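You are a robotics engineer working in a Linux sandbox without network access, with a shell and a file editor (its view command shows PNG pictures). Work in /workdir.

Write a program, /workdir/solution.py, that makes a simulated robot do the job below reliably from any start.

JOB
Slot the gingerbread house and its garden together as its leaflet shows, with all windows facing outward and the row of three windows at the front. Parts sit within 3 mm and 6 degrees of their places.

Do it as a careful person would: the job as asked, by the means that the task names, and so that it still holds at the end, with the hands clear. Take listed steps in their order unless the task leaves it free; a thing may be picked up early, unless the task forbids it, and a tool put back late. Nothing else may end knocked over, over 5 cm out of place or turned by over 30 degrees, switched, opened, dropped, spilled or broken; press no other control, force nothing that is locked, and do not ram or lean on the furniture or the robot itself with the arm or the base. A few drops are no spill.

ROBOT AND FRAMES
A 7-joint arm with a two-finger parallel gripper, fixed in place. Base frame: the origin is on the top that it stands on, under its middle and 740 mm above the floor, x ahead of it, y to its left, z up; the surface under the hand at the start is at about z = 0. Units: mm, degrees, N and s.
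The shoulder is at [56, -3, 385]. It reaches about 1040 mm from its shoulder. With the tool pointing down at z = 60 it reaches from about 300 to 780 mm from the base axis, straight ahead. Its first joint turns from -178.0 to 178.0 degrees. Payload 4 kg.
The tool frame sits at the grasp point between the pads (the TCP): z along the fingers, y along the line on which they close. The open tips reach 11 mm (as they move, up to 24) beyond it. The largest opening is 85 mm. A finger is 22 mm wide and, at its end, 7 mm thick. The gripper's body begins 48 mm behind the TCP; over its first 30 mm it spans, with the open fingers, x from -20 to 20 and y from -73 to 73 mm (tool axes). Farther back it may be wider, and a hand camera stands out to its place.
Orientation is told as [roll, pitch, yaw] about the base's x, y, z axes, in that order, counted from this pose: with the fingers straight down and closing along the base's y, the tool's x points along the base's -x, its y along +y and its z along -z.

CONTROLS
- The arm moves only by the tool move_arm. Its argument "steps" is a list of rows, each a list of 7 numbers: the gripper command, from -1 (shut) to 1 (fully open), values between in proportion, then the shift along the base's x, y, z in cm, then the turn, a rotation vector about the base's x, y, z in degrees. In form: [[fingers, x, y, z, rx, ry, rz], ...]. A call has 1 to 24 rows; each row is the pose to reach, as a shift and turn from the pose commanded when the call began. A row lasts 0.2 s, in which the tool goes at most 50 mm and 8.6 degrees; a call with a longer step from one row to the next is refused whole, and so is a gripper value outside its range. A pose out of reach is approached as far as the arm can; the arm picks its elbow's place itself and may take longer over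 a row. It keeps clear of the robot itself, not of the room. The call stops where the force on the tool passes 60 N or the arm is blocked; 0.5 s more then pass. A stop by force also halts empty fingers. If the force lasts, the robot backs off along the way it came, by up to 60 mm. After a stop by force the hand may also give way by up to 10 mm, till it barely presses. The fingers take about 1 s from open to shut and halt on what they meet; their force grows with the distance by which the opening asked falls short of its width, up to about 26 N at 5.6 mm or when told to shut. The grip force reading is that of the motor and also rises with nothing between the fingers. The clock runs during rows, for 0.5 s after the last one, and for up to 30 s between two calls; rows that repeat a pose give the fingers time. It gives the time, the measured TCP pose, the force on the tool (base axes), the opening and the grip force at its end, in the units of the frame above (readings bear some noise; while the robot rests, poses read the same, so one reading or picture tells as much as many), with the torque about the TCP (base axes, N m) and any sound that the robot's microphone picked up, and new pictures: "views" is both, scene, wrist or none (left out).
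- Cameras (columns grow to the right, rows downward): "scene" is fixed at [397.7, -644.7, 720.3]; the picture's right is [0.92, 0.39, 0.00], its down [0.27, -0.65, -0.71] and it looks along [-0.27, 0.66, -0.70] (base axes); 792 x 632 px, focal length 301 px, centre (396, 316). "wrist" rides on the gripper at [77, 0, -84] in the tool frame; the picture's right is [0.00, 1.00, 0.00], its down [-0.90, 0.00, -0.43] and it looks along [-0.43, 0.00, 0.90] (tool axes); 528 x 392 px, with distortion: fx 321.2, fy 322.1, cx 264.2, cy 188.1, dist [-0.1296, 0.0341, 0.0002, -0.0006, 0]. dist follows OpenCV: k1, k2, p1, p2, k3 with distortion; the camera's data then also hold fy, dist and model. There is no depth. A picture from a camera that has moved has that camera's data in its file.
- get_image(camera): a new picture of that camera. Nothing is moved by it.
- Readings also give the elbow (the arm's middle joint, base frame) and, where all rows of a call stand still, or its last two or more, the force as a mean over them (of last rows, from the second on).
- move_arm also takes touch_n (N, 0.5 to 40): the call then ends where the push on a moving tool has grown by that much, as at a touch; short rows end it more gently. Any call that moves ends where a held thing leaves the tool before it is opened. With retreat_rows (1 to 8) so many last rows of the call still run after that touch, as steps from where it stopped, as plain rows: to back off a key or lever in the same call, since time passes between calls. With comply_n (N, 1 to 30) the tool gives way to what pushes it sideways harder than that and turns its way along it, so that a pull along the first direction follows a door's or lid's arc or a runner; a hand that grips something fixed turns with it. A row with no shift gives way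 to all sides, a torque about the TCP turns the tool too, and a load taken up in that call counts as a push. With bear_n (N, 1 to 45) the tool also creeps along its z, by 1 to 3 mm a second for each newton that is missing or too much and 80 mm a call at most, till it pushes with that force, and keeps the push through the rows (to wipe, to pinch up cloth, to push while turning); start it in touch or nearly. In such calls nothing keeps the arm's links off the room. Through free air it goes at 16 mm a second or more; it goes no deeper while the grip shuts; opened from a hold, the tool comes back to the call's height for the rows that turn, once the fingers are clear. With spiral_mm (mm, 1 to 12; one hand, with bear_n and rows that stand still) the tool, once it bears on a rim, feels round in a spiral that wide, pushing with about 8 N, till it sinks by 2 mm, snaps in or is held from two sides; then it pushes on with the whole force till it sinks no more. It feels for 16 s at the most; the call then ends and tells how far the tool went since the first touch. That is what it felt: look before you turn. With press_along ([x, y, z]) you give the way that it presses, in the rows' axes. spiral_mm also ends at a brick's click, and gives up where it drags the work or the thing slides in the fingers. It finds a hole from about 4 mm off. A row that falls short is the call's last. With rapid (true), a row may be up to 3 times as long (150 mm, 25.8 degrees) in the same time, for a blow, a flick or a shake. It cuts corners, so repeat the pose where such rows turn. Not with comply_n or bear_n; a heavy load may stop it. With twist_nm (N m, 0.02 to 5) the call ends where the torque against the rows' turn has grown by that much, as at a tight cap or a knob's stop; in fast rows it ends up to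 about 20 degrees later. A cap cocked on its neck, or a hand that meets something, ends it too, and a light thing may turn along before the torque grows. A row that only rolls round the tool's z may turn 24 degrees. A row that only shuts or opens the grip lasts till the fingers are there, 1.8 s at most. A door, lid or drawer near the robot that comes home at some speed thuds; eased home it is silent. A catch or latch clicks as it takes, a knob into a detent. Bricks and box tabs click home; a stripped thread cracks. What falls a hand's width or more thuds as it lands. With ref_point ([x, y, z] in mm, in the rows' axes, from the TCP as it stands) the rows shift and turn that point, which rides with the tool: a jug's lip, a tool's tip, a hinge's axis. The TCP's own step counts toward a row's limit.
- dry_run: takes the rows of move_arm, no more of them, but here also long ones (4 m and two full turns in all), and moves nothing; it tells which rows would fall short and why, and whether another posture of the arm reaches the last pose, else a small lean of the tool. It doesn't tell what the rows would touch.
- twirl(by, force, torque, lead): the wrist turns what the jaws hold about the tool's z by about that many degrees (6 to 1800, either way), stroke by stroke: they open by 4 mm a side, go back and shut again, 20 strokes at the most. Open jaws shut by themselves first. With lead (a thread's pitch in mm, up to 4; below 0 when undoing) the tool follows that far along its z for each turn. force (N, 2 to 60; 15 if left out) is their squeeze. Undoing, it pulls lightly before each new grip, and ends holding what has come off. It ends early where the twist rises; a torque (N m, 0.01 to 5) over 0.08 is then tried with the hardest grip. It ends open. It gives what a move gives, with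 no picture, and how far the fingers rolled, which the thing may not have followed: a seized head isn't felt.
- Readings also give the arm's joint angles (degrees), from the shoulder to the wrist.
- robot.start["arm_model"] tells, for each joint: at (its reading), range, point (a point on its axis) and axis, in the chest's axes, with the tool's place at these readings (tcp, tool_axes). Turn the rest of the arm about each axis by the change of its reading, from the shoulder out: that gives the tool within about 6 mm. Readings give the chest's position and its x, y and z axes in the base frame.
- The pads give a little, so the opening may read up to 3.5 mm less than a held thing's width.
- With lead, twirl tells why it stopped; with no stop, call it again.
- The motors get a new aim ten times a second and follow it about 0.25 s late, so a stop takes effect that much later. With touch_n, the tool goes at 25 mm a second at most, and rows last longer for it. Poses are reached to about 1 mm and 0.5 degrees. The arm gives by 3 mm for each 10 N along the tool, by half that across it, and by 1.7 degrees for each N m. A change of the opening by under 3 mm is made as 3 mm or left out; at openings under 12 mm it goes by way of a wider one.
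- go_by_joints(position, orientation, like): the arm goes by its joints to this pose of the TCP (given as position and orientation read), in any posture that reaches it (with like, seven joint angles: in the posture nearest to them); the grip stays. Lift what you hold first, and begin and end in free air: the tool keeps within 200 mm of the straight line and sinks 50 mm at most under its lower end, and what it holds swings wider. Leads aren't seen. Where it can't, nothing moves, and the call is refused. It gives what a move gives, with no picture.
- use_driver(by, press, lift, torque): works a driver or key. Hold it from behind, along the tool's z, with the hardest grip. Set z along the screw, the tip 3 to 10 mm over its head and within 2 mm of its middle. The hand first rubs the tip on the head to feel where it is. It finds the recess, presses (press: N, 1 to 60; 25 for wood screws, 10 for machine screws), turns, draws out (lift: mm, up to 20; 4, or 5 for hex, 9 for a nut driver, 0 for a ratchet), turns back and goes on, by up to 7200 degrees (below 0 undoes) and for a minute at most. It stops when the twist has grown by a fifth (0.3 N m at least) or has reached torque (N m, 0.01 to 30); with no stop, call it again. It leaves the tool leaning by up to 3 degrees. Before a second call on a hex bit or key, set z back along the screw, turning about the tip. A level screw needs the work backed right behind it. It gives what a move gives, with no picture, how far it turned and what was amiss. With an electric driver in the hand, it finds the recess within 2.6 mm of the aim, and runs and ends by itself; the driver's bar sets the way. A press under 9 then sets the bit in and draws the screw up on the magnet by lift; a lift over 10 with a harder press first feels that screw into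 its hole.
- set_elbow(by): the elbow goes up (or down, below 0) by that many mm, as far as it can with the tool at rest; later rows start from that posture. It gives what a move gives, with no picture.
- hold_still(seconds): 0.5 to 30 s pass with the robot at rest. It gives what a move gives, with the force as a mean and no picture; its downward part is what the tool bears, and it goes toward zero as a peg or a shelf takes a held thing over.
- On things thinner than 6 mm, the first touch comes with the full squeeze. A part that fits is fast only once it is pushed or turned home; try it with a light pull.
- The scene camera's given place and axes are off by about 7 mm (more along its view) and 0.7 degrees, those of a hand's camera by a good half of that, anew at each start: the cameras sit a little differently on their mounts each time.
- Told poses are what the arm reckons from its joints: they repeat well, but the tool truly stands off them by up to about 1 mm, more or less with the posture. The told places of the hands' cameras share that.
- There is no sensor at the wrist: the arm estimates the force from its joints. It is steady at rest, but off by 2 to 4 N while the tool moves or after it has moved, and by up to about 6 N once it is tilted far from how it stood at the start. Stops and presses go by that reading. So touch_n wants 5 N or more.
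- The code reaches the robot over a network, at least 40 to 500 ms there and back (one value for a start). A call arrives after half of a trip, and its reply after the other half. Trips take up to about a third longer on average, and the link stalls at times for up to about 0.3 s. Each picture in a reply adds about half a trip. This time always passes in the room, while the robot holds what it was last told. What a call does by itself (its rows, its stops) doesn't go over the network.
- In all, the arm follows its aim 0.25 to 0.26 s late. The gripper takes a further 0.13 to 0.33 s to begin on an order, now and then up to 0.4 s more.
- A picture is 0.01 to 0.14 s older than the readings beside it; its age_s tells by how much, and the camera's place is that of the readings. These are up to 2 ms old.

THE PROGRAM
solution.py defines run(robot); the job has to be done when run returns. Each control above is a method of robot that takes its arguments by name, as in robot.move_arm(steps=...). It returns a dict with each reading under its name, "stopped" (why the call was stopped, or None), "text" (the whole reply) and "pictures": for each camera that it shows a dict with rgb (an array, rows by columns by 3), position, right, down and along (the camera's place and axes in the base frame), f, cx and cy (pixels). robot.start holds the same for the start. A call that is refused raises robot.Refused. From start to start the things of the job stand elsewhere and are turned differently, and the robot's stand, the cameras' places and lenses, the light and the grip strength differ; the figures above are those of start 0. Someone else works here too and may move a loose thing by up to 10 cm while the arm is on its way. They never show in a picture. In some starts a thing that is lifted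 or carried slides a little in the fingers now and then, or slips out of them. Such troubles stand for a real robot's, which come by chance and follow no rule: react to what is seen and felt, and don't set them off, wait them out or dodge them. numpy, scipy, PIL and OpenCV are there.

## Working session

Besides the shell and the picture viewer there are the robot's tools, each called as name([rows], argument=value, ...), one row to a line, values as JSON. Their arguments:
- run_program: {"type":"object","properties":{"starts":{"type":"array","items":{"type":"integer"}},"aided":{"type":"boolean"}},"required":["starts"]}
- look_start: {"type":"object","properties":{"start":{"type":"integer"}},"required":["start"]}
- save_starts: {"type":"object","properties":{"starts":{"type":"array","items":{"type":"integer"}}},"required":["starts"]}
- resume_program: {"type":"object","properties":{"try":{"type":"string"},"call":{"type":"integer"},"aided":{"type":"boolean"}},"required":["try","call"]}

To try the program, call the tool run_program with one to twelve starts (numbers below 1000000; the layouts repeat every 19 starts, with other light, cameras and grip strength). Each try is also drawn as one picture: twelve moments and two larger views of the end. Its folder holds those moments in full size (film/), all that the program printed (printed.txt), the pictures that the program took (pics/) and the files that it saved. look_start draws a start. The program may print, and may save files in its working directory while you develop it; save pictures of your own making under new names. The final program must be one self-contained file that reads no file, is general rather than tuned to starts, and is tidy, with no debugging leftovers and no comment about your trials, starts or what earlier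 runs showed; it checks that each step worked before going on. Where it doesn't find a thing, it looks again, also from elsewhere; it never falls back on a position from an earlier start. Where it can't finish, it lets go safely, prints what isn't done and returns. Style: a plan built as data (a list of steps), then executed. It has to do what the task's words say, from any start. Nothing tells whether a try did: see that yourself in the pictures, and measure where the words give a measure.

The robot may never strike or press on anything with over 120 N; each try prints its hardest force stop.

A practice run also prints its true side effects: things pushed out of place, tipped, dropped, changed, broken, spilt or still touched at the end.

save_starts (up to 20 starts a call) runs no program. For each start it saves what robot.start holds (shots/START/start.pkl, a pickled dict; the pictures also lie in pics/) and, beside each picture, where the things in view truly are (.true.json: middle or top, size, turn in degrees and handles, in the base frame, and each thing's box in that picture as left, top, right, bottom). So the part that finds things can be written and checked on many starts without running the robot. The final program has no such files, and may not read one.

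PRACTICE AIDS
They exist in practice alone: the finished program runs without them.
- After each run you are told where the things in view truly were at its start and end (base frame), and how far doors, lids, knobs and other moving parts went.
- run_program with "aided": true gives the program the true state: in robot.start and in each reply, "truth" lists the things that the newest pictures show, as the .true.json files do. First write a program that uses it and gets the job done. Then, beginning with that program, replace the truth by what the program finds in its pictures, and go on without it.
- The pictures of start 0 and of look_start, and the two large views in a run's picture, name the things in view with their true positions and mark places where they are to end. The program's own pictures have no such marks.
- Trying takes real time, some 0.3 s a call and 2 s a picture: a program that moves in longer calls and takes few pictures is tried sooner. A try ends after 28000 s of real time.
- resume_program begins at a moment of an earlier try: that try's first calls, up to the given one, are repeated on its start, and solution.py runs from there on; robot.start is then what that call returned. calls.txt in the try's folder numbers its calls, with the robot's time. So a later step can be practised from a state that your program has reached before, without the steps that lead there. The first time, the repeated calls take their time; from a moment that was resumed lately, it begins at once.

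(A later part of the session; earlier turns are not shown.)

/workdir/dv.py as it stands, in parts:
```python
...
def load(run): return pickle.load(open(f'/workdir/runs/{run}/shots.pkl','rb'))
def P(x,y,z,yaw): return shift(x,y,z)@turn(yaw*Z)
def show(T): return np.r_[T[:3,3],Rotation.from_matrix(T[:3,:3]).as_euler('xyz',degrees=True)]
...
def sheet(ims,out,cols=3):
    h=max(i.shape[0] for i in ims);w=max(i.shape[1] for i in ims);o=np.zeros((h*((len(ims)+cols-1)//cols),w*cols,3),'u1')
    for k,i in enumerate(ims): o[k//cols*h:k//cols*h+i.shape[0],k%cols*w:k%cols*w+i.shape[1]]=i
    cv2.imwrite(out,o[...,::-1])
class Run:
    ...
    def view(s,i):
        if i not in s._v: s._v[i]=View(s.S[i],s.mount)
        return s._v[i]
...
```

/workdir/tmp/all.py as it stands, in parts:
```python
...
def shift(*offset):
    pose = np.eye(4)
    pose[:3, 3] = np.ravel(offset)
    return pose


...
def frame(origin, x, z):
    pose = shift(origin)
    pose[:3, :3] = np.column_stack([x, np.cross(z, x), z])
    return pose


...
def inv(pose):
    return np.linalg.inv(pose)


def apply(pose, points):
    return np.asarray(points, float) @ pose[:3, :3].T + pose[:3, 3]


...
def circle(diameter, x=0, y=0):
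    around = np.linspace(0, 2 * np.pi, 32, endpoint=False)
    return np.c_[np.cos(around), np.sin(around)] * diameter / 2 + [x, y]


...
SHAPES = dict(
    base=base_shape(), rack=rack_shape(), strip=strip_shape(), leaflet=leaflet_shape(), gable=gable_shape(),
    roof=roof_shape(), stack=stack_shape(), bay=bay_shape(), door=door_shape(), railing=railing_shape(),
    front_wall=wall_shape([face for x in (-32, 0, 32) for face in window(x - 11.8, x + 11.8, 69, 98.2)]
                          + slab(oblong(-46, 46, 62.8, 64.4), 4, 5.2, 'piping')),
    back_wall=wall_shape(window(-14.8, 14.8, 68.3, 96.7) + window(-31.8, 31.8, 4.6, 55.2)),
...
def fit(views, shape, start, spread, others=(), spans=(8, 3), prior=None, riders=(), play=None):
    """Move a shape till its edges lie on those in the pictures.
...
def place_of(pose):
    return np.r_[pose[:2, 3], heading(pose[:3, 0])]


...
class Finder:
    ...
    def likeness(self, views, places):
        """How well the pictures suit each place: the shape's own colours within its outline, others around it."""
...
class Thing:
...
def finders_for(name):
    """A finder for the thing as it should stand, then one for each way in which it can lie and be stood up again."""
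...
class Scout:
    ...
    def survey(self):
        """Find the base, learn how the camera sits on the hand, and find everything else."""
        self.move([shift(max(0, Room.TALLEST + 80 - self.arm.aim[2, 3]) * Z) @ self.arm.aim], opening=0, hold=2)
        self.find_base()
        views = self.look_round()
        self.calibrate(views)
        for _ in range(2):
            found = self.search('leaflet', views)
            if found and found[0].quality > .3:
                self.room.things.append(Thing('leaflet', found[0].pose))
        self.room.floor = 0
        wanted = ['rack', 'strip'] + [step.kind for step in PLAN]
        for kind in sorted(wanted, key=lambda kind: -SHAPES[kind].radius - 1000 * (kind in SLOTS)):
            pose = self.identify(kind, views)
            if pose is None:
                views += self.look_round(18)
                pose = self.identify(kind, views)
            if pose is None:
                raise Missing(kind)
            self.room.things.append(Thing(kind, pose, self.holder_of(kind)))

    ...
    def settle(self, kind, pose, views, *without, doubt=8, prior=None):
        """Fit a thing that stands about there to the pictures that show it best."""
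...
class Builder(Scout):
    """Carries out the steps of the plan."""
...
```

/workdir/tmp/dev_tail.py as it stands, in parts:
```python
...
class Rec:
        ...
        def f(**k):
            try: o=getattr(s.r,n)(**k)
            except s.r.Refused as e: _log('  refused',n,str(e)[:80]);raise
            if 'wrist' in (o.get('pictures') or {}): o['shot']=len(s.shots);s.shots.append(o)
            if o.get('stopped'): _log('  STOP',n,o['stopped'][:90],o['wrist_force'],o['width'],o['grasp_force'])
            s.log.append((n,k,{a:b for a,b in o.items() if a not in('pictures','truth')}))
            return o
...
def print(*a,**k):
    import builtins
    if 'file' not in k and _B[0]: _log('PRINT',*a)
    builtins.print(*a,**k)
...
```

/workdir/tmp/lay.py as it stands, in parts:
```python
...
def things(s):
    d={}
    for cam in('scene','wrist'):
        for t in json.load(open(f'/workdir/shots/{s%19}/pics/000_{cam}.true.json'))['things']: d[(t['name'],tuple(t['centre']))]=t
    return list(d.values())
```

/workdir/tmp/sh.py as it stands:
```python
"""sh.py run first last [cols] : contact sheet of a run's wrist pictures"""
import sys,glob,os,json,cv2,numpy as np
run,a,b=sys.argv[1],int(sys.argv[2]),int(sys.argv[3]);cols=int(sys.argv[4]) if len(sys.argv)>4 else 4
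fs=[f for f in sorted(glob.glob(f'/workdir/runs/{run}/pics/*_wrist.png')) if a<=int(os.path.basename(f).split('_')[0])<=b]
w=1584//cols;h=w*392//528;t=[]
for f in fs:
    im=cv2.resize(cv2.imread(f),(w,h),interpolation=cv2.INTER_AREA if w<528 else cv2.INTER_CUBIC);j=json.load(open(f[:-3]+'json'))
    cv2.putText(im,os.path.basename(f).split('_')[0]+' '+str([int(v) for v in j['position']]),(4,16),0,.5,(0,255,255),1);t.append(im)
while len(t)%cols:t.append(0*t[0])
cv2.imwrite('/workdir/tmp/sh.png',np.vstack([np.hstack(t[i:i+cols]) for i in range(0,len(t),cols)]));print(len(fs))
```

run_program(starts=[83,102,121,140,159,178], aided=true)

```text
start 83: the program ran to its end; ended at 257 s after 132 calls; force stops 0; side effects: none; picture: runs/036_start83/film.png
truly, at the start (base frame, mm): gingerbread base middle [124.0, 378.0, 12.0], turned 137.0 degrees; gingerbread gable middle [336.0, 43.0, 95.0], turned 135.0 degrees; gingerbread gable middle [226.0, 154.0, 95.0], turned 135.0 degrees; gingerbread front wall middle [405.0, 109.0, 60.0], turned 135.0 degrees; gingerbread back wall middle [292.0, 222.0, 60.0], turned 135.0 degrees; gingerbread roof middle [-52.0, 570.0, 14.0], turned 135.0 degrees; chimney stack middle [326.0, 421.0, 15.0], turned -63.0 degrees; wafer chimney pot middle [-9.0, 666.0, 15.0], turned -108.0 degrees; biscuit railing middle [536.0, 211.0, 24.0], turned 135.0 degrees; gingerbread roof middle [-130.0, 494.0, 14.0], turned 136.0 degrees; chimney stack middle [-148.0, 704.0, 15.0], turned 122.0 degrees; wafer chimney pot middle [-219.0, 582.0, 15.0], turned -121.0 degrees; biscuit railing middle [466.0, 282.0, 24.0], turned 135.0 degrees; iced biscuit door middle [395.0, 353.0, 39.0], turned 135.0 degrees; gingerbread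 bay window middle [-6.0, 744.0, 28.0], turned 112.0 degrees; tree trunk biscuit middle [451.0, 190.0, 43.0], turned 135.0 degrees
truly, at the end (base frame, mm): gingerbread base middle [124.0, 378.0, 12.0], turned 137.0 degrees; gingerbread gable middle [336.0, 43.0, 95.0], turned 135.0 degrees; gingerbread gable middle [226.0, 154.0, 95.0], turned 135.0 degrees; gingerbread front wall middle [405.0, 109.0, 60.0], turned 135.0 degrees; gingerbread back wall middle [292.0, 222.0, 60.0], turned 135.0 degrees; gingerbread roof middle [-52.0, 570.0, 14.0], turned 135.0 degrees; chimney stack middle [326.0, 421.0, 15.0], turned -63.0 degrees; wafer chimney pot middle [-9.0, 666.0, 15.0], turned -108.0 degrees; biscuit railing middle [536.0, 211.0, 24.0], turned 135.0 degrees; gingerbread roof middle [-130.0, 494.0, 14.0], turned 136.0 degrees; chimney stack middle [-148.0, 704.0, 15.0], turned 122.0 degrees; wafer chimney pot middle [-219.0, 582.0, 15.0], turned -121.0 degrees; biscuit railing middle [466.0, 282.0, 24.0], turned 135.0 degrees; iced biscuit door middle [395.0, 353.0, 39.0], turned 135.0 degrees; gingerbread bay window middle [-6.0, 744.0, 28.0], turned 112.0 degrees; tree trunk biscuit middle [451.0, 190.0, 43.0], turned 135.0 degrees
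Not done: bay window, door, left gable, right gable, back wall, front wall, back roof, front roof, left stack, right stack, left pot, right pot, trunk, crown, left railing, right railing, pillar box, lamp post (a lamp is nowhere to be seen)
placed 0 calls 124 pics 38 sim 256.5 real 251 cpu 31

start 102: the program ran to its end; ended at 254 s after 133 calls; force stops 0; side effects: none; picture: runs/036_start102/film.png
truly, at the start (base frame, mm): gingerbread base middle [124.0, 378.0, 12.0], turned 138.0 degrees; gingerbread gable middle [336.0, 43.0, 95.0], turned 135.0 degrees; gingerbread gable middle [226.0, 154.0, 95.0], turned 135.0 degrees; gingerbread front wall middle [405.0, 109.0, 60.0], turned 135.0 degrees; gingerbread back wall middle [292.0, 222.0, 60.0], turned 135.0 degrees; gingerbread roof middle [-52.0, 570.0, 14.0], turned 135.0 degrees; chimney stack middle [326.0, 421.0, 15.0], turned -63.0 degrees; wafer chimney pot middle [-10.0, 666.0, 15.0], turned -108.0 degrees; biscuit railing middle [536.0, 211.0, 24.0], turned 135.0 degrees; gingerbread roof middle [-130.0, 494.0, 14.0], turned 136.0 degrees; chimney stack middle [-149.0, 704.0, 15.0], turned 122.0 degrees; wafer chimney pot middle [-219.0, 582.0, 15.0], turned -121.0 degrees; biscuit railing middle [466.0, 282.0, 24.0], turned 135.0 degrees; iced biscuit door middle [395.0, 353.0, 39.0], turned 135.0 degrees; gingerbread bay window middle [-6.0, 744.0, 28.0], turned 112.0 degrees; tree trunk biscuit middle [451.0, 190.0, 43.0], turned 135.0 degrees
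truly, at the end (base frame, mm): gingerbread base middle [124.0, 378.0, 12.0], turned 138.0 degrees; gingerbread gable middle [336.0, 43.0, 95.0], turned 135.0 degrees; gingerbread gable middle [226.0, 154.0, 95.0], turned 135.0 degrees; gingerbread front wall middle [405.0, 109.0, 60.0], turned 135.0 degrees; gingerbread back wall middle [292.0, 222.0, 60.0], turned 135.0 degrees; gingerbread roof middle [-52.0, 570.0, 14.0], turned 135.0 degrees; chimney stack middle [326.0, 421.0, 15.0], turned -63.0 degrees; wafer chimney pot middle [-10.0, 666.0, 15.0], turned -108.0 degrees; biscuit railing middle [536.0, 211.0, 24.0], turned 135.0 degrees; gingerbread roof middle [-130.0, 494.0, 14.0], turned 136.0 degrees; chimney stack middle [-149.0, 704.0, 15.0], turned 122.0 degrees; wafer chimney pot middle [-219.0, 582.0, 15.0], turned -121.0 degrees; biscuit railing middle [466.0, 282.0, 24.0], turned 135.0 degrees; iced biscuit door middle [395.0, 353.0, 39.0], turned 135.0 degrees; gingerbread bay window middle [-6.0, 744.0, 28.0], turned 112.0 degrees; tree trunk biscuit middle [451.0, 190.0, 43.0], turned 135.0 degrees
Not done: bay window, door, left gable, right gable, back wall, front wall, back roof, front roof, left stack, right stack, left pot, right pot, trunk, crown, left railing, right railing, pillar box, lamp post (a lamp is nowhere to be seen)
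placed 0 calls 124 pics 38 sim 253.8 real 249 cpu 32

start 121: the program ran to its end; ended at 395 s after 219 calls; force stops 0; side effects: none; picture: runs/036_start121/film.png
truly, at the start (base frame, mm): gingerbread base middle [124.0, 378.0, 12.0], turned 138.0 degrees; gingerbread gable middle [336.0, 43.0, 95.0], turned 135.0 degrees; gingerbread gable middle [226.0, 154.0, 95.0], turned 135.0 degrees; gingerbread front wall middle [405.0, 109.0, 60.0], turned 135.0 degrees; gingerbread back wall middle [292.0, 222.0, 60.0], turned 135.0 degrees; gingerbread roof middle [-52.0, 570.0, 14.0], turned 135.0 degrees; chimney stack middle [326.0, 421.0, 15.0], turned -63.0 degrees; wafer chimney pot middle [-10.0, 666.0, 15.0], turned -108.0 degrees; biscuit railing middle [536.0, 211.0, 24.0], turned 135.0 degrees; gingerbread roof middle [-130.0, 494.0, 14.0], turned 136.0 degrees; chimney stack middle [-149.0, 704.0, 15.0], turned 122.0 degrees; wafer chimney pot middle [-219.0, 582.0, 15.0], turned -121.0 degrees; biscuit railing middle [466.0, 282.0, 24.0], turned 135.0 degrees; iced biscuit door middle [395.0, 353.0, 39.0], turned 135.0 degrees; gingerbread bay window middle [-6.0, 744.0, 28.0], turned 112.0 degrees; tree trunk biscuit middle [451.0, 190.0, 43.0], turned 135.0 degrees
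truly, at the end (base frame, mm): gingerbread base middle [124.0, 378.0, 12.0], turned 138.0 degrees; gingerbread gable middle [336.0, 43.0, 95.0], turned 135.0 degrees; gingerbread gable middle [226.0, 154.0, 95.0], turned 135.0 degrees; gingerbread front wall middle [405.0, 109.0, 60.0], turned 135.0 degrees; gingerbread back wall middle [292.0, 222.0, 60.0], turned 135.0 degrees; gingerbread roof middle [-52.0, 570.0, 14.0], turned 135.0 degrees; chimney stack middle [326.0, 421.0, 15.0], turned -63.0 degrees; wafer chimney pot middle [-10.0, 666.0, 15.0], turned -108.0 degrees; biscuit railing middle [536.0, 211.0, 24.0], turned 135.0 degrees; gingerbread roof middle [-130.0, 494.0, 14.0], turned 136.0 degrees; chimney stack middle [-149.0, 704.0, 15.0], turned 122.0 degrees; wafer chimney pot middle [-219.0, 582.0, 15.0], turned -121.0 degrees; biscuit railing middle [466.0, 282.0, 24.0], turned 135.0 degrees; iced biscuit door middle [395.0, 353.0, 39.0], turned 135.0 degrees; gingerbread bay window middle [-6.0, 744.0, 28.0], turned 112.0 degrees; tree trunk biscuit middle [451.0, 190.0, 43.0], turned 135.0 degrees
Not done: bay window, door, left gable, right gable, back wall, front wall, back roof, front roof, left stack, right stack, left pot, right pot, trunk, crown, left railing, right railing, pillar box, lamp post (a strip is nowhere to be seen)
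placed 0 calls 206 pics 62 sim 394.6 real 338 cpu 30

start 140: the program ran to its end; ended at 280 s after 131 calls; force stops 0; side effects: none; picture: runs/036_start140/film.png
truly, at the start (base frame, mm): gingerbread base middle [124.0, 378.0, 12.0], turned 137.0 degrees; gingerbread gable middle [336.0, 43.0, 95.0], turned 135.0 degrees; gingerbread gable middle [226.0, 154.0, 95.0], turned 135.0 degrees; gingerbread front wall middle [405.0, 109.0, 60.0], turned 135.0 degrees; gingerbread back wall middle [292.0, 222.0, 60.0], turned 135.0 degrees; gingerbread roof middle [-52.0, 570.0, 14.0], turned 135.0 degrees; chimney stack middle [326.0, 421.0, 15.0], turned -63.0 degrees; wafer chimney pot middle [-9.0, 666.0, 15.0], turned -108.0 degrees; biscuit railing middle [536.0, 211.0, 24.0], turned 135.0 degrees; gingerbread roof middle [-130.0, 494.0, 14.0], turned 136.0 degrees; chimney stack middle [-148.0, 704.0, 15.0], turned 122.0 degrees; wafer chimney pot middle [-219.0, 582.0, 15.0], turned -121.0 degrees; biscuit railing middle [466.0, 282.0, 24.0], turned 135.0 degrees; iced biscuit door middle [395.0, 353.0, 39.0], turned 135.0 degrees; gingerbread bay window middle [-6.0, 744.0, 28.0], turned 112.0 degrees; tree trunk biscuit middle [451.0, 190.0, 43.0], turned 135.0 degrees
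truly, at the end (base frame, mm): gingerbread base middle [124.0, 378.0, 12.0], turned 137.0 degrees; gingerbread gable middle [336.0, 43.0, 95.0], turned 135.0 degrees; gingerbread gable middle [226.0, 154.0, 95.0], turned 135.0 degrees; gingerbread front wall middle [405.0, 109.0, 60.0], turned 135.0 degrees; gingerbread back wall middle [292.0, 222.0, 60.0], turned 135.0 degrees; gingerbread roof middle [-52.0, 570.0, 14.0], turned 135.0 degrees; chimney stack middle [326.0, 421.0, 15.0], turned -63.0 degrees; wafer chimney pot middle [-9.0, 666.0, 15.0], turned -108.0 degrees; biscuit railing middle [536.0, 211.0, 24.0], turned 135.0 degrees; gingerbread roof middle [-130.0, 494.0, 14.0], turned 136.0 degrees; chimney stack middle [-148.0, 704.0, 15.0], turned 122.0 degrees; wafer chimney pot middle [-219.0, 582.0, 15.0], turned -121.0 degrees; biscuit railing middle [466.0, 282.0, 24.0], turned 135.0 degrees; iced biscuit door middle [395.0, 353.0, 39.0], turned 135.0 degrees; gingerbread bay window middle [-6.0, 744.0, 28.0], turned 112.0 degrees; tree trunk biscuit middle [451.0, 190.0, 43.0], turned 135.0 degrees
Not done: bay window, door, left gable, right gable, back wall, front wall, back roof, front roof, left stack, right stack, left pot, right pot, trunk, crown, left railing, right railing, pillar box, lamp post (a lamp is nowhere to be seen)
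placed 0 calls 123 pics 38 sim 279.9 real 263 cpu 31

start 159: the program ran to its end; ended at 1276 s after 624 calls; force stops 0; side effects: none; picture: runs/036_start159/film.png
truly, at the start (base frame, mm): gingerbread base middle [124.0, 378.0, 12.0], turned 138.0 degrees; gingerbread gable middle [336.0, 43.0, 95.0], turned 135.0 degrees; gingerbread gable middle [226.0, 154.0, 95.0], turned 135.0 degrees; gingerbread front wall middle [405.0, 109.0, 60.0], turned 135.0 degrees; gingerbread back wall middle [292.0, 222.0, 60.0], turned 135.0 degrees; gingerbread roof middle [-52.0, 570.0, 14.0], turned 135.0 degrees; chimney stack middle [326.0, 421.0, 15.0], turned -63.0 degrees; wafer chimney pot middle [-10.0, 666.0, 15.0], turned -108.0 degrees; biscuit railing middle [536.0, 211.0, 24.0], turned 135.0 degrees; gingerbread roof middle [-130.0, 494.0, 14.0], turned 136.0 degrees; chimney stack middle [-149.0, 704.0, 15.0], turned 122.0 degrees; wafer chimney pot middle [-219.0, 582.0, 15.0], turned -121.0 degrees; biscuit railing middle [466.0, 282.0, 24.0], turned 135.0 degrees; iced biscuit door middle [395.0, 353.0, 39.0], turned 135.0 degrees; gingerbread bay window middle [-6.0, 744.0, 28.0], turned 112.0 degrees; tree trunk biscuit middle [451.0, 190.0, 43.0], turned 135.0 degrees
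truly, at the end (base frame, mm): gingerbread base middle [124.0, 378.0, 12.0], turned 138.0 degrees; gingerbread gable middle [137.0, 313.0, 102.0], turned -133.0 degrees; gingerbread gable middle [57.0, 385.0, 102.0], turned -132.0 degrees; gingerbread front wall middle [129.0, 385.0, 79.0], turned 138.0 degrees; gingerbread back wall middle [64.0, 314.0, 79.0], turned -42.0 degrees; gingerbread roof middle [69.0, 319.0, 161.0], turned -42.0 degrees; chimney stack middle [137.0, 313.0, 192.0], turned -43.0 degrees; wafer chimney pot middle [57.0, 386.0, 211.0], turned -121.0 degrees; biscuit railing middle [153.0, 482.0, 31.0], turned -43.0 degrees; gingerbread roof middle [125.0, 380.0, 161.0], turned 138.0 degrees; chimney stack middle [57.0, 386.0, 192.0], turned 137.0 degrees; wafer chimney pot middle [137.0, 313.0, 211.0], turned -68.0 degrees; biscuit railing middle [203.0, 436.0, 31.0], turned -42.0 degrees; iced biscuit door middle [117.0, 410.0, 46.0], turned 138.0 degrees; gingerbread bay window middle [156.0, 382.0, 40.0], turned 138.0 degrees; tree trunk biscuit middle [223.0, 366.0, 50.0], turned 138.0 degrees
crown: it has slid in the fingers
placed 18 calls 614 pics 249 sim 1276.2 real 1383 cpu 103

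start 178: the program ran to its end; ended at 251 s after 133 calls; force stops 0; side effects: none; picture: runs/036_start178/film.png
truly, at the start (base frame, mm): gingerbread base middle [124.0, 378.0, 12.0], turned 138.0 degrees; gingerbread gable middle [336.0, 43.0, 95.0], turned 135.0 degrees; gingerbread gable middle [226.0, 154.0, 95.0], turned 135.0 degrees; gingerbread front wall middle [405.0, 109.0, 60.0], turned 135.0 degrees; gingerbread back wall middle [292.0, 222.0, 60.0], turned 135.0 degrees; gingerbread roof middle [-52.0, 570.0, 14.0], turned 135.0 degrees; chimney stack middle [326.0, 421.0, 15.0], turned -63.0 degrees; wafer chimney pot middle [-10.0, 666.0, 15.0], turned -108.0 degrees; biscuit railing middle [536.0, 211.0, 24.0], turned 135.0 degrees; gingerbread roof middle [-130.0, 494.0, 14.0], turned 136.0 degrees; chimney stack middle [-149.0, 704.0, 15.0], turned 122.0 degrees; wafer chimney pot middle [-219.0, 582.0, 15.0], turned -121.0 degrees; biscuit railing middle [466.0, 282.0, 24.0], turned 135.0 degrees; iced biscuit door middle [395.0, 353.0, 39.0], turned 135.0 degrees; gingerbread bay window middle [-6.0, 744.0, 28.0], turned 112.0 degrees; tree trunk biscuit middle [451.0, 190.0, 43.0], turned 135.0 degrees
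truly, at the end (base frame, mm): gingerbread base middle [124.0, 378.0, 12.0], turned 138.0 degrees; gingerbread gable middle [336.0, 43.0, 95.0], turned 135.0 degrees; gingerbread gable middle [226.0, 154.0, 95.0], turned 135.0 degrees; gingerbread front wall middle [405.0, 109.0, 60.0], turned 135.0 degrees; gingerbread back wall middle [292.0, 222.0, 60.0], turned 135.0 degrees; gingerbread roof middle [-52.0, 570.0, 14.0], turned 135.0 degrees; chimney stack middle [326.0, 421.0, 15.0], turned -63.0 degrees; wafer chimney pot middle [-10.0, 666.0, 15.0], turned -108.0 degrees; biscuit railing middle [536.0, 211.0, 24.0], turned 135.0 degrees; gingerbread roof middle [-130.0, 494.0, 14.0], turned 136.0 degrees; chimney stack middle [-149.0, 704.0, 15.0], turned 122.0 degrees; wafer chimney pot middle [-219.0, 582.0, 15.0], turned -121.0 degrees; biscuit railing middle [466.0, 282.0, 24.0], turned 135.0 degrees; iced biscuit door middle [395.0, 353.0, 39.0], turned 135.0 degrees; gingerbread bay window middle [-6.0, 744.0, 28.0], turned 112.0 degrees; tree trunk biscuit middle [451.0, 190.0, 43.0], turned 135.0 degrees
Not done: bay window, door, left gable, right gable, back wall, front wall, back roof, front roof, left stack, right stack, left pot, right pot, trunk, crown, left railing, right railing, pillar box, lamp post (a lamp is nowhere to be seen)
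placed 0 calls 124 pics 38 sim 250.9 real 244 cpu 32
```

```bash
cd /workdir; for s in 83 102 121 140 159 178; do echo "== $s"; grep -E "calib|search (strip|lamp|leaflet)|!" runs/036_start$s/dev.txt | head -12| cut -c1-170; done; cat tmp/data.py | head -40
```

```text
== 83
[66|19|124] calib [ 0.34  2.71 -0.21 -0.08  0.39 -0.08] [123.63 377.32 137.47] 11
[66|19|124] search leaflet 0.80[475,-269,135] 0.33[-259,392,98] 0.06[-205,262,61] 0.6s
[66|19|124] search leaflet 0.34[-259,392,98] 0.30[-248,309,96] 0.07[226,-210,-126] 0.6s
[66|19|124] search strip 0.87[-268,609,-129] 0.87[-268,609,51] 1.3s
[66|19|124] search lamp 0.02[-239,649,-123] 0.02[-267,609,-123] 0.2s
[123|37|254] search lamp 0.01[-239,648,-116] 0.01[-268,610,-138] 0.2s
== 102
[66|19|122] calib [ 0.12  4.62  1.    0.02  0.05 -0.04] [123.46 377.6  137.48] 11
[66|19|122] search leaflet 0.16[457,-236,126] 0.13[-220,276,72] 0.18[241,-254,-104] 0.6s
[66|19|122] search leaflet 0.40[-256,366,98] 0.34[475,-258,136] 0.38[-241,246,97] 0.6s
[66|19|122] search strip 0.91[-269,609,-129] 0.90[-269,609,51] 1.4s
[66|19|122] search lamp 0.02[-237,645,-123] 0.02[-266,610,-131] 0.2s
[123|37|251] search lamp 0.03[-267,611,-134] 0.02[-239,649,-121] 0.2s
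== 121
[66|19|122] calib [-1.1   2.08  4.43  0.26  0.35  0.06] [124.04 377.55 137.45] 11
[66|19|122] search leaflet 0.82[475,-268,134] 0.40[-246,287,97] 0.39[-255,361,97] 0.6s
[66|19|122] search leaflet 0.25[-266,442,97] 0.08[-243,326,77] 0.6s
[123|37|234] search strip 0.36[764,-416,-47] 0.35[750,-399,-45] 0.34[752,-403,133] 2.1s
[193|58|368] search strip 0.35[764,-414,-47] 0.40[752,-403,133] 0.26[-94,-668,123] 2.6s
== 140
[65|19|137] calib [ 3.63  1.32 -5.2   0.19 -0.2   0.16] [123.64 377.46 137.43] 11
[65|19|137] search leaflet 0.35[-258,379,97] 0.13[490,-234,131] 0.18[207,-231,-136] 0.7s
[65|19|137] search leaflet 0.49[472,-264,135] 0.16[217,-221,-136] 0.7s
[65|19|137] search strip 0.91[-268,609,-129] 0.91[-268,609,51] 1.3s
[65|19|137] search lamp 0.02[-237,646,-136] 0.02[-266,611,-129] 0.2s
[122|37|277] search lamp 0.02[-267,611,-130] 0.01[-238,650,-130] 0.2s
== 159
[66|19|133] calib [ 1.33 -0.19  7.29  0.27 -0.18  0.57] [122.96 377.69 137.51] 11
[66|19|133] search leaflet 0.37[-241,245,97] 0.26[-267,437,97] 0.11[-257,170,75] 0.6s
[66|19|133] search leaflet 0.67[479,-261,135] 0.6s
[66|19|133] search strip 0.81[-269,609,-129] 0.80[-269,609,51] 1.3s
[66|19|133] search lamp 0.88[-300,570,-122] 0.02[-267,609,-133] 0.01[-236,647,-128] 0.2s
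== 178
[66|19|121] calib [-1.99  3.12  0.69  0.14 -0.03 -0.18] [123.6  377.04 137.44] 11
[66|19|121] search leaflet 0.67[475,-268,135] 0.22[-262,423,98] 0.17[-224,284,80] 0.6s
[66|19|121] search leaflet 0.36[-256,373,98] 0.40[-242,264,97] 0.7s
[66|19|121] search strip 0.91[-268,609,-129] 0.90[-268,609,51] 0.19[-255,626,-129] 1.3s
[66|19|121] search lamp 0.02[-238,649,-122] 0.02[-266,611,-133] 0.2s
[123|37|248] search lamp 0.02[-265,611,-147] 0.01[-233,650,-125] 0.2s
exec(open('/workdir/dv.py').read())
RUNS=['014_start%d'%s for s in (0,3,4,7,10,13)]+['015_start%d'%s for s in (16,18,9)]
KIND={'gingerbread base':'base','gingerbread gable':'gable','gingerbread front wall':'front_wall','gingerbread back wall':'back_wall','gingerbread roof':'roof','chimney stack':'stack','wafer chimney pot':'pot','biscuit railing':'railing','iced biscuit door':'door','gingerbread bay window':'bay','tree trunk biscuit':'trunk','tree crown biscuit':'crown','liquorice lamp post':'lamp'}
def truth(S):
    d={}
    for s in S:
        T=s['truth'];T=T['things'] if isinstance(T,dict) else T
        for t in T: d[t['name'],tuple(t['centre'])]=t
    out=[]
    for t in d.values():
        k=KIND.get(t['name'],'pillar_box' if 'pillar' in t['name'] or 'post box' in t['name'] else t['name'])
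        p=P(*t['centre'][:2],t['foot_top_z'][0],t['yaw'])
        out.append((k,p@shift(0,2,0) if k=='roof' else p))
    return out
def calib(S,mount,B):
    for spans in ((20,10,4),(4,2)):
        V=[View(s,mount) for s in S];obs=[]
        for v in V:
            f=fit([v],SHAPES['base'],B,[9,9,9,2,2,2],spans=spans)
            if f.quality>.5 and f.count>250: obs.append((v.tool,inv(v.camera)@f.pose,f.spread+np.diag([.3,.3,.3,.1,.1,.06])**2))
        def res(p): return np.array([np.linalg.solve(np.linalg.cholesky(c),six_of(inv(B@motion(p[6:]))@T@mount@motion(p[:6])@o)) for T,o,c in obs])
        r=least_squares(lambda p:np.r_[res(p).ravel(),p[:6]/[6,6,6,1,1,1],(B@motion(p[6:]))[2,3]/1],np.zeros(12));mount=mount@motion(r.x[:6]);B=B@motion(r.x[6:])
    return mount,B,len(obs),res(0*r.x).std(0)
```

```bash
cd /workdir && python tmp/sh.py 036_start83 1 200 6
```

```text
38
```

View /workdir/tmp/sh.png

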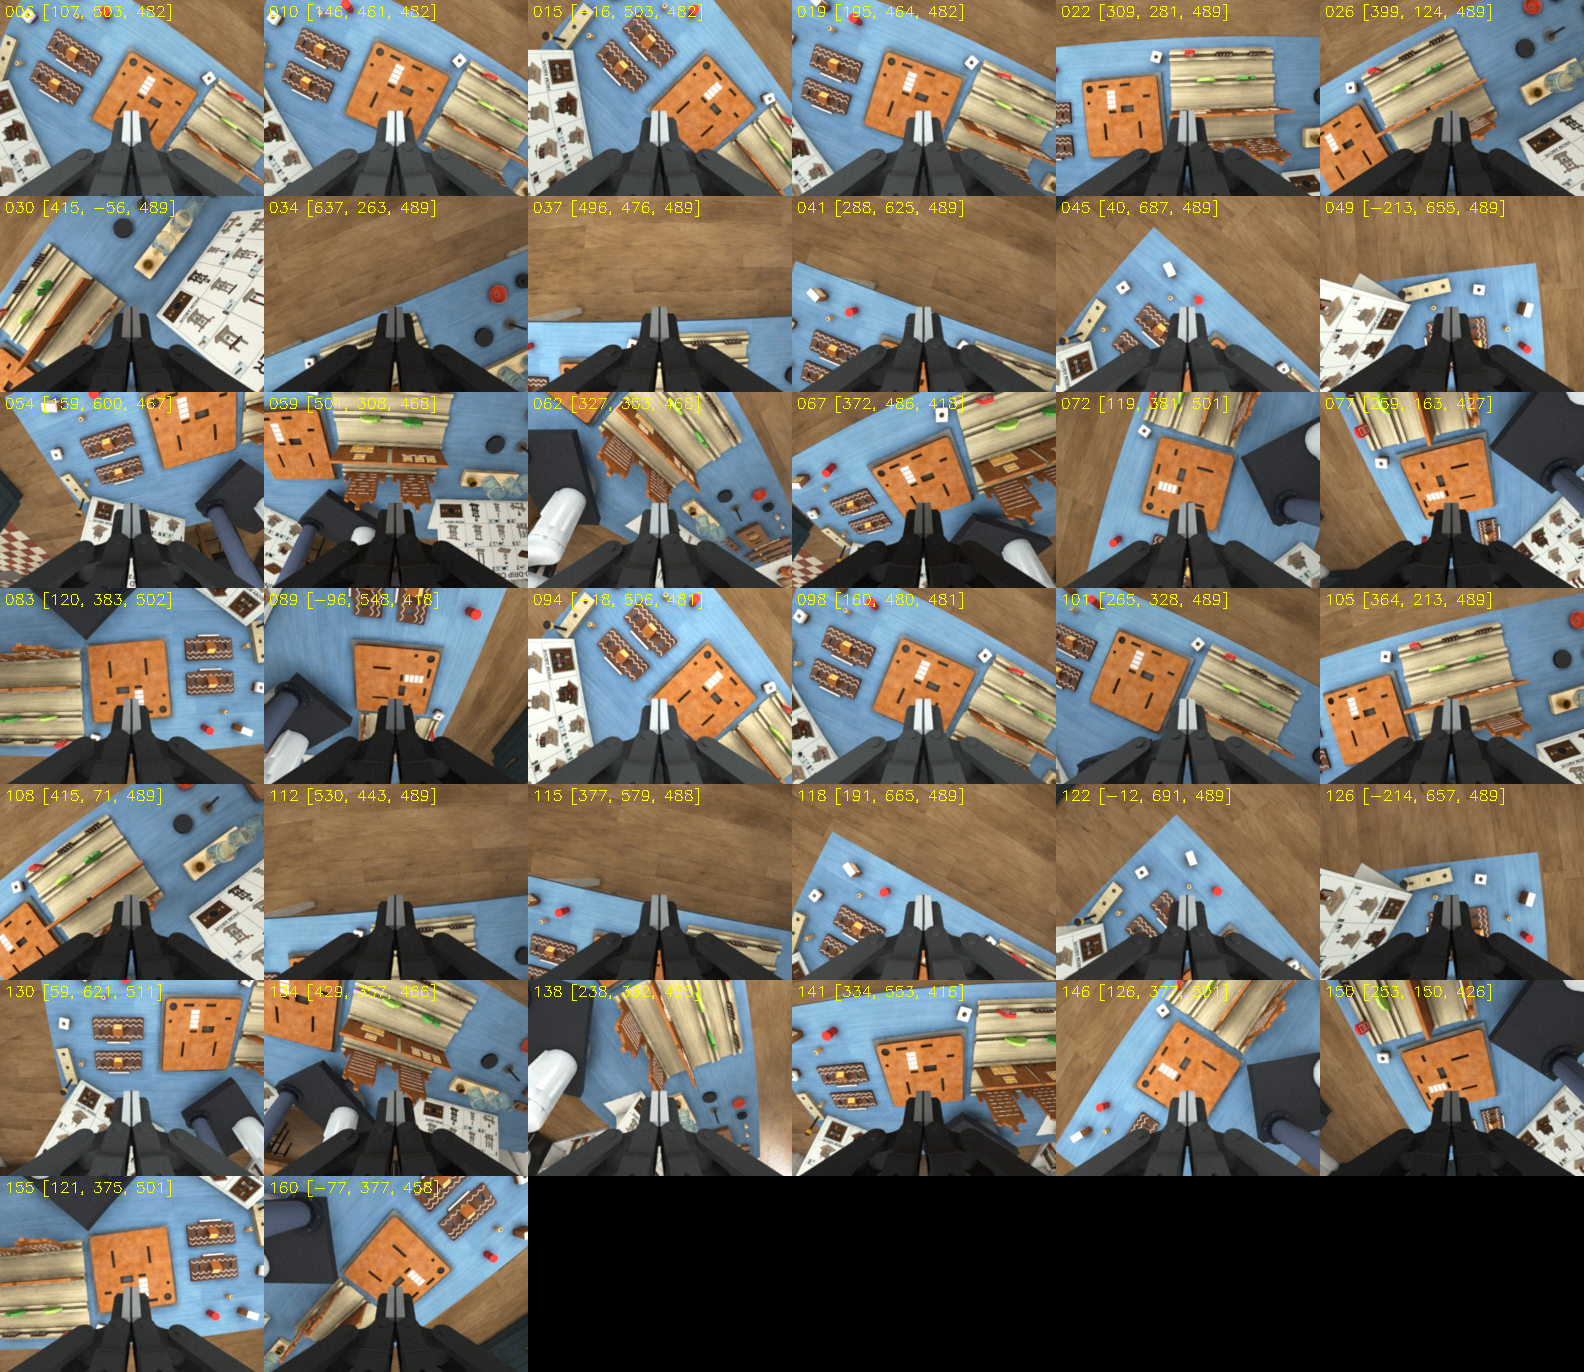

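```bash
cd /workdir && cat > tmp/lf.py <<'EOF'
exec(open('/workdir/dv.py').read())
r=Run('036_start83')
C=[((255,0,0),P(-259,392,0,98)),((0,255,0),P(-241,245,0,97)),((255,255,0),P(-266,442,0,97))]
ims=[]
def ov(v,rgb,sc):
    im=cv2.resize(rgb,None,fx=sc,fy=sc)
    for c,p in C:
        for q in v(apply(p,SHAPES['leaflet'].point[::2])):
            if abs(q).max()<3000: cv2.circle(im,tuple(np.round(q*sc).astype(int)),1,c,-1)
    return im
for i in (0,2,11,12,17,18):
    v=r.view(i);ims.append(ov(v.project,v.rgb,1))
sheet(ims,'tmp/a.png',3)
j=json.load(open('runs/036_start83/pics/000_scene.json'));rgb=cv2.imread('runs/036_start83/pics/000_scene.png')[...,::-1].copy();print(j)
cam=frame(j['position'],j['right'],j['along'])
def pr(p): l=apply(inv(cam),p);return l[:,:2]/l[:,2:]*j['f']+[j['cx'],j['cy']]
im=ov(pr,rgb,2)[:900];a=cv2.imread('tmp/a.png');cv2.imwrite('tmp/a.png',np.vstack([a,im[...,::-1]]))
EOF
python tmp/lf.py
```

```text
{'position': [50.0, 646.6, 718.6], 'right': [-0.9997, 0.0263, 0.0], 'down': [0.0239, 0.9089, -0.4163], 'along': [-0.0109, -0.4161, -0.9092], 'f': 336.9, 'cx': 396.0, 'cy': 316.0, 'age_s': 0.064}
```

View /workdir/tmp/a.png

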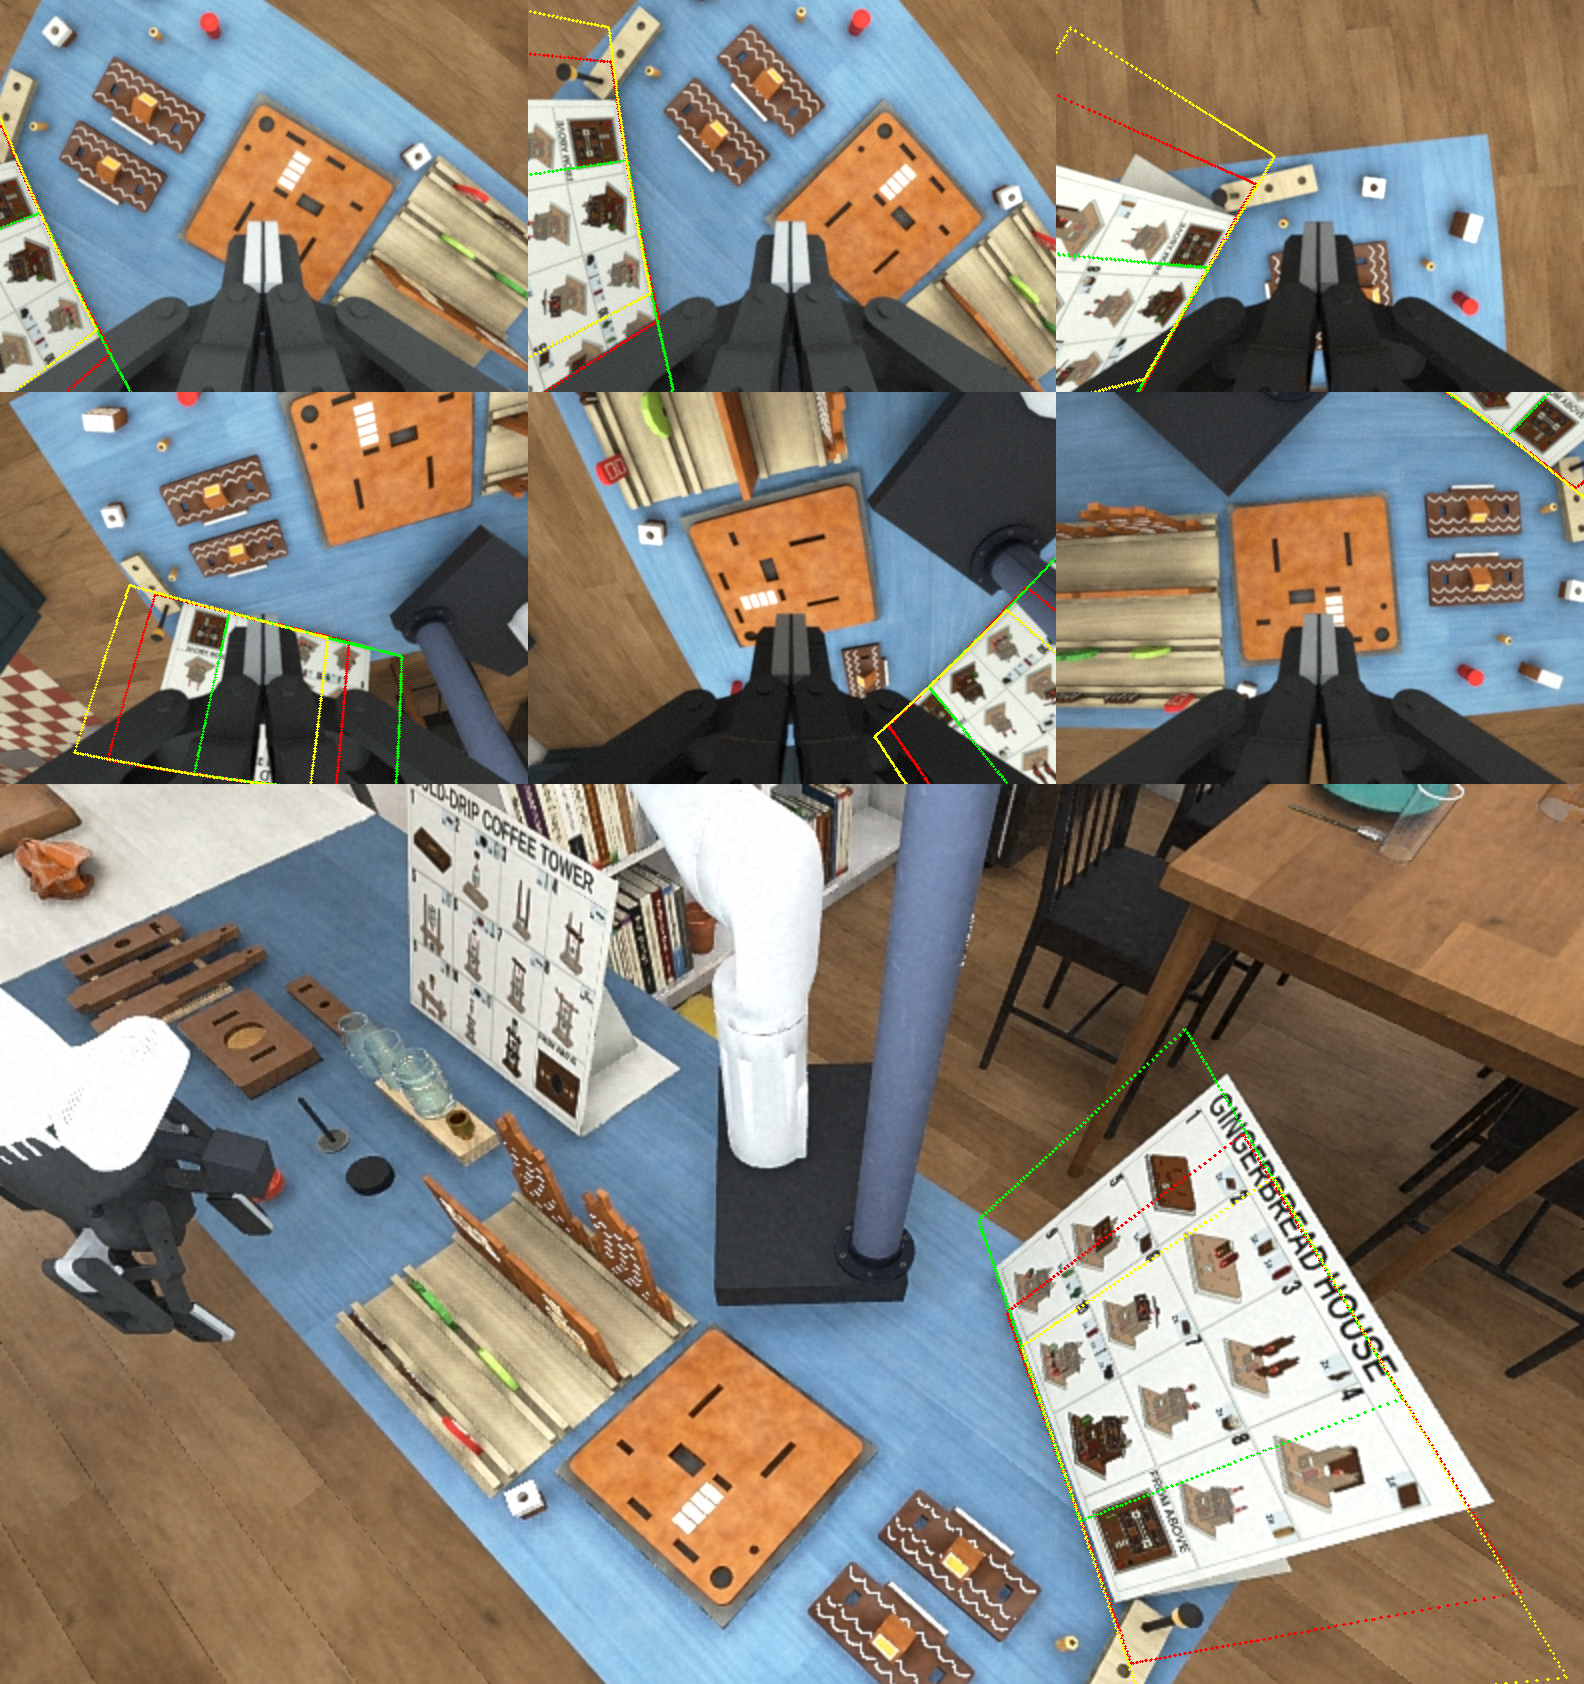

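```bash
cd /workdir && cat > tmp/lf2.py <<'EOF'
exec(open('/workdir/dv.py').read())
S=SHAPES['leaflet'];out={}
for run in sorted(glob.glob('runs/0*/fits.pkl')):
    name=run.split('/')[1]
    if int(name[:3])<20: continue
    d=pickle.load(open(run,'rb'))
    if not any(f['by']=='calibrate' for f in d['fits']): continue
    out.setdefault(int(name.split('start')[1])%19,[]).append((name,[place_of(p).round().astype(int).tolist() for k,p in d['things'] if k=='leaflet']))
for l in sorted(out):
    print(l,' | '.join(n[:3]+'_'+n[9:]+' '+' '.join(str(p).replace(' ','') for p in sorted(ps)) for n,ps in out[l]))
pickle.dump(out,open('tmp/lf2.pkl','wb'))
EOF
python tmp/lf2.py
```

```text
0 023_19 [-266,-477,45] [364,160,31] | 026_57 [332,140,31]
1 026_58 [389,207,56]
2 023_21 [-270,-476,45] [416,187,55] | 024_40 [386,141,55] | 026_59 [388,142,55]
3 024_41 [-216,382,130] [513,-297,134] | 026_60 [-216,382,130] [511,-301,135]
4 024_42 [322,157,43] [370,194,45] | 026_61 [-260,-472,46] [314,151,45] | 030_61 [-265,-476,46] [356,193,43]
5 023_24 [-186,342,137] [474,-265,135] | 024_43 [-232,390,136] | 026_62 [-231,389,136]
6 024_44 [-200,-409,45] [398,198,43] | 030_63 [-273,-480,45] [379,176,45]
7 024_45 [460,-249,136] | 026_64 [-243,267,98] [474,-261,136] | 036_102 [-256,366,98] | 036_121 [475,-268,134] | 036_140 [-258,379,97] [472,-264,135] | 036_159 [-241,245,97] [479,-261,135] | 036_178 [-256,373,98] [475,-268,135] | 036_83 [-259,392,98] [475,-269,135]
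8 024_46 [87,501,89] [148,-427,90] | 030_65 [88,500,89] [147,-529,90]
9 024_47 [112,524,98] [147,-425,90] | 030_66 [114,525,98] [124,432,98]
10 023_29 [158,502,87] | 024_48 [148,-430,90] [157,503,87] | 030_67 [148,-427,90] [158,502,87]
11 024_49 [-341,-550,45] [423,193,46] | 030_68 [355,128,45]
12 020_12 [84,457,89] [148,-425,90] | 023_31 [87,516,89] [148,-426,90] | 024_50 [86,449,89] [149,-425,90]
13 023_32 [-268,-476,45] [397,200,40] | 024_51 [350,162,41] | 030_70 [-265,-478,44] [398,201,40]
14 020_14 [125,475,90] [151,-493,90] | 026_52 [123,475,90] [147,-427,90] | 030_71 [123,424,89] [146,-533,90]
15 020_15 [-266,-475,45] [383,196,49] | 023_34 [-265,-478,45] [385,196,49] | 026_53 [-266,-475,45] [384,193,49]
16 023_35 [-195,-403,45] [396,236,50] | 026_54 [-196,-405,45] [395,236,50] | 030_54 [-272,-480,45] [394,236,50]
17 023_36 [96,520,95] [157,-322,87] | 026_55 [99,521,95] | 030_55 [96,520,95] [148,-439,88]
18 023_37 [-184,415,153] [524,-315,135] | 026_56 [523,-314,135]
```

```bash
cd /workdir && cat > tmp/lf3.py <<'EOF'
exec(open('/workdir/dv.py').read())
S=SHAPES['leaflet']
class Fake:
    def __init__(s,st): s.start=st
def setup(name):
    r=Run(name);st=pickle.load(open(f"shots/{int(name.split('start')[1])%19}/start.pkl",'rb'))
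    n=[f for f in r.fits if f['by']=='calibrate'];V=[r.view(i) for i in sorted({f['shots'][0] for f in n})]
    b=Builder(Fake(st));b.mount=r.mount;b.base=Thing('base',r.things[0][1]);b.room.things.append(b.base);b.room.floor=0
    return r,b,V
if __name__=='__main__':
  for name,p in (('036_start83',P(-250,325,0,97)),('030_start68',P(400,180,0,45)),('030_start71',P(124,475,0,90))):
    r,b,V=setup(name);F=finders_for('leaflet')[0]
    for a in range(-90,91,30):
        f=b.settle('leaflet',p@shift(a*X),V);g=fit(V,S,p@shift(a*X),(8,8,3,4,.3,8),(),(20,10,4,3))
        print(name,a,f'{f.quality:.2f} e{f.edges:.2f} c{f.colours:.2f}',place_of(f.pose),F.likeness(V,place_of(f.pose)[None]),f'| free {g.quality:.2f} e{g.edges:.2f}',show(g.pose))
EOF
python tmp/lf3.py
```

```text
036_start83 -90 0.46 e0.67 c0.68 [-237.15  224.65   98.01] [0.57] | free 0.49 e0.72 [-237.19  225.67   -3.49   -1.25   -0.27   97.56]
036_start83 -60 0.42 e0.62 c0.75 [-243.22  264.63   97.53] [0.61] | free 0.43 e0.62 [-241.98  266.39   -1.75   -4.81    0.09   97.67]
036_start83 -30 0.40 e0.60 c0.73 [-246.12  287.     97.47] [0.52] | free 0.43 e0.63 [-246.92  293.9    -0.85    5.38    0.3    97.82]
036_start83 0 0.68 e0.86 c0.73 [-252.27  335.05   97.41] [0.45] | free 0.75 e0.93 [-251.94  335.12   -1.64    1.51    0.09   97.65]
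036_start83 30 0.77 e0.95 c0.68 [-251.1   335.43   97.6 ] [0.47] | free 0.49 e0.68 [-247.95  336.51    2.08  -35.3     0.59   98.02]
036_start83 60 0.26 e0.45 c0.76 [-263.74  372.72   94.28] [0.52] | free 0.40 e0.59 [-254.19  365.99   -2.75  -14.09   -0.05   97.5 ]
036_start83 90 0.25 e0.45 c0.70 [-260.12  391.97   97.45] [0.69] | free 0.31 e0.53 [-263.39  412.99   -2.29   11.11    0.11   97.71]
030_start68 -90 0.41 e0.60 c0.76 [341.3  114.52  45.16] [0.63] | free 0.29 e0.50 [338.33 112.21  -0.47  -0.11   0.37  45.06]
030_start68 -60 0.44 e0.62 c0.78 [362.92 136.33  45.09] [0.61] | free 0.34 e0.53 [359.24 133.53  -0.64  -0.09   0.17  44.93]
030_start68 -30 0.86 e1.00 c0.75 [389.71 163.07  45.01] [0.61] | free 0.84 e0.98 [390.17 162.4   -0.13  -0.38   0.3   45.03]
030_start68 0 0.86 e0.99 c0.75 [389.4  162.79  44.95] [0.59] | free 0.84 e0.98 [390.16 162.42  -0.15  -0.37   0.3   45.04]
030_start68 30 0.37 e0.55 c0.80 [417.02 186.01  45.83] [0.65] | free 0.31 e0.50 [423.8  204.64  -7.57  -2.15   3.29  47.72]
030_start68 60 0.24 e0.43 c0.72 [430.84 216.36  49.4 ] [0.41] | free 0.26 e0.47 [438.84 223.02 -11.61  -2.13   4.64  48.56]
030_start68 90 0.20 e0.39 c0.68 [443.42 226.63  50.52] [0.45] | free 0.28 e0.51 [459.22 243.83 -11.36  -2.18   3.89  48.16]
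030_start71 -90 0.35 e0.58 c0.65 [123.08 381.68  89.53] [0.59] | free 0.27 e0.50 [122.34 379.96  -1.12   2.99  -0.06  89.5 ]
030_start71 -60 0.37 e0.57 c0.74 [122.95 405.14  89.6 ] [0.61] | free 0.32 e0.52 [125.34 420.52  -2.42  -1.36  -0.39  89.32]
030_start71 -30 0.50 e0.69 c0.77 [124.36 460.47  89.44] [0.59] | free 0.76 e0.93 [124.46 474.91   0.42  -0.38   0.12  89.68]
030_start71 0 0.86 e1.00 c0.75 [124.29 475.28  89.7 ] [0.7] | free 0.76 e0.93 [124.46 474.92   0.43  -0.38   0.12  89.68]
030_start71 30 0.44 e0.63 c0.75 [123.41 515.55  89.48] [0.58] | free 0.76 e0.93 [124.45 474.92   0.44  -0.38   0.12  89.68]
030_start71 60 0.38 e0.59 c0.67 [123.64 544.    89.48] [0.58] | free 0.36 e0.57 [126.99 546.81  -2.37  -1.39  -0.84  89.16]
030_start71 90 0.37 e0.61 c0.60 [123.85 557.23  89.47] [0.55] | free 0.35 e0.56 [123.97 557.52  -0.6   -0.2    0.06  89.51]
```

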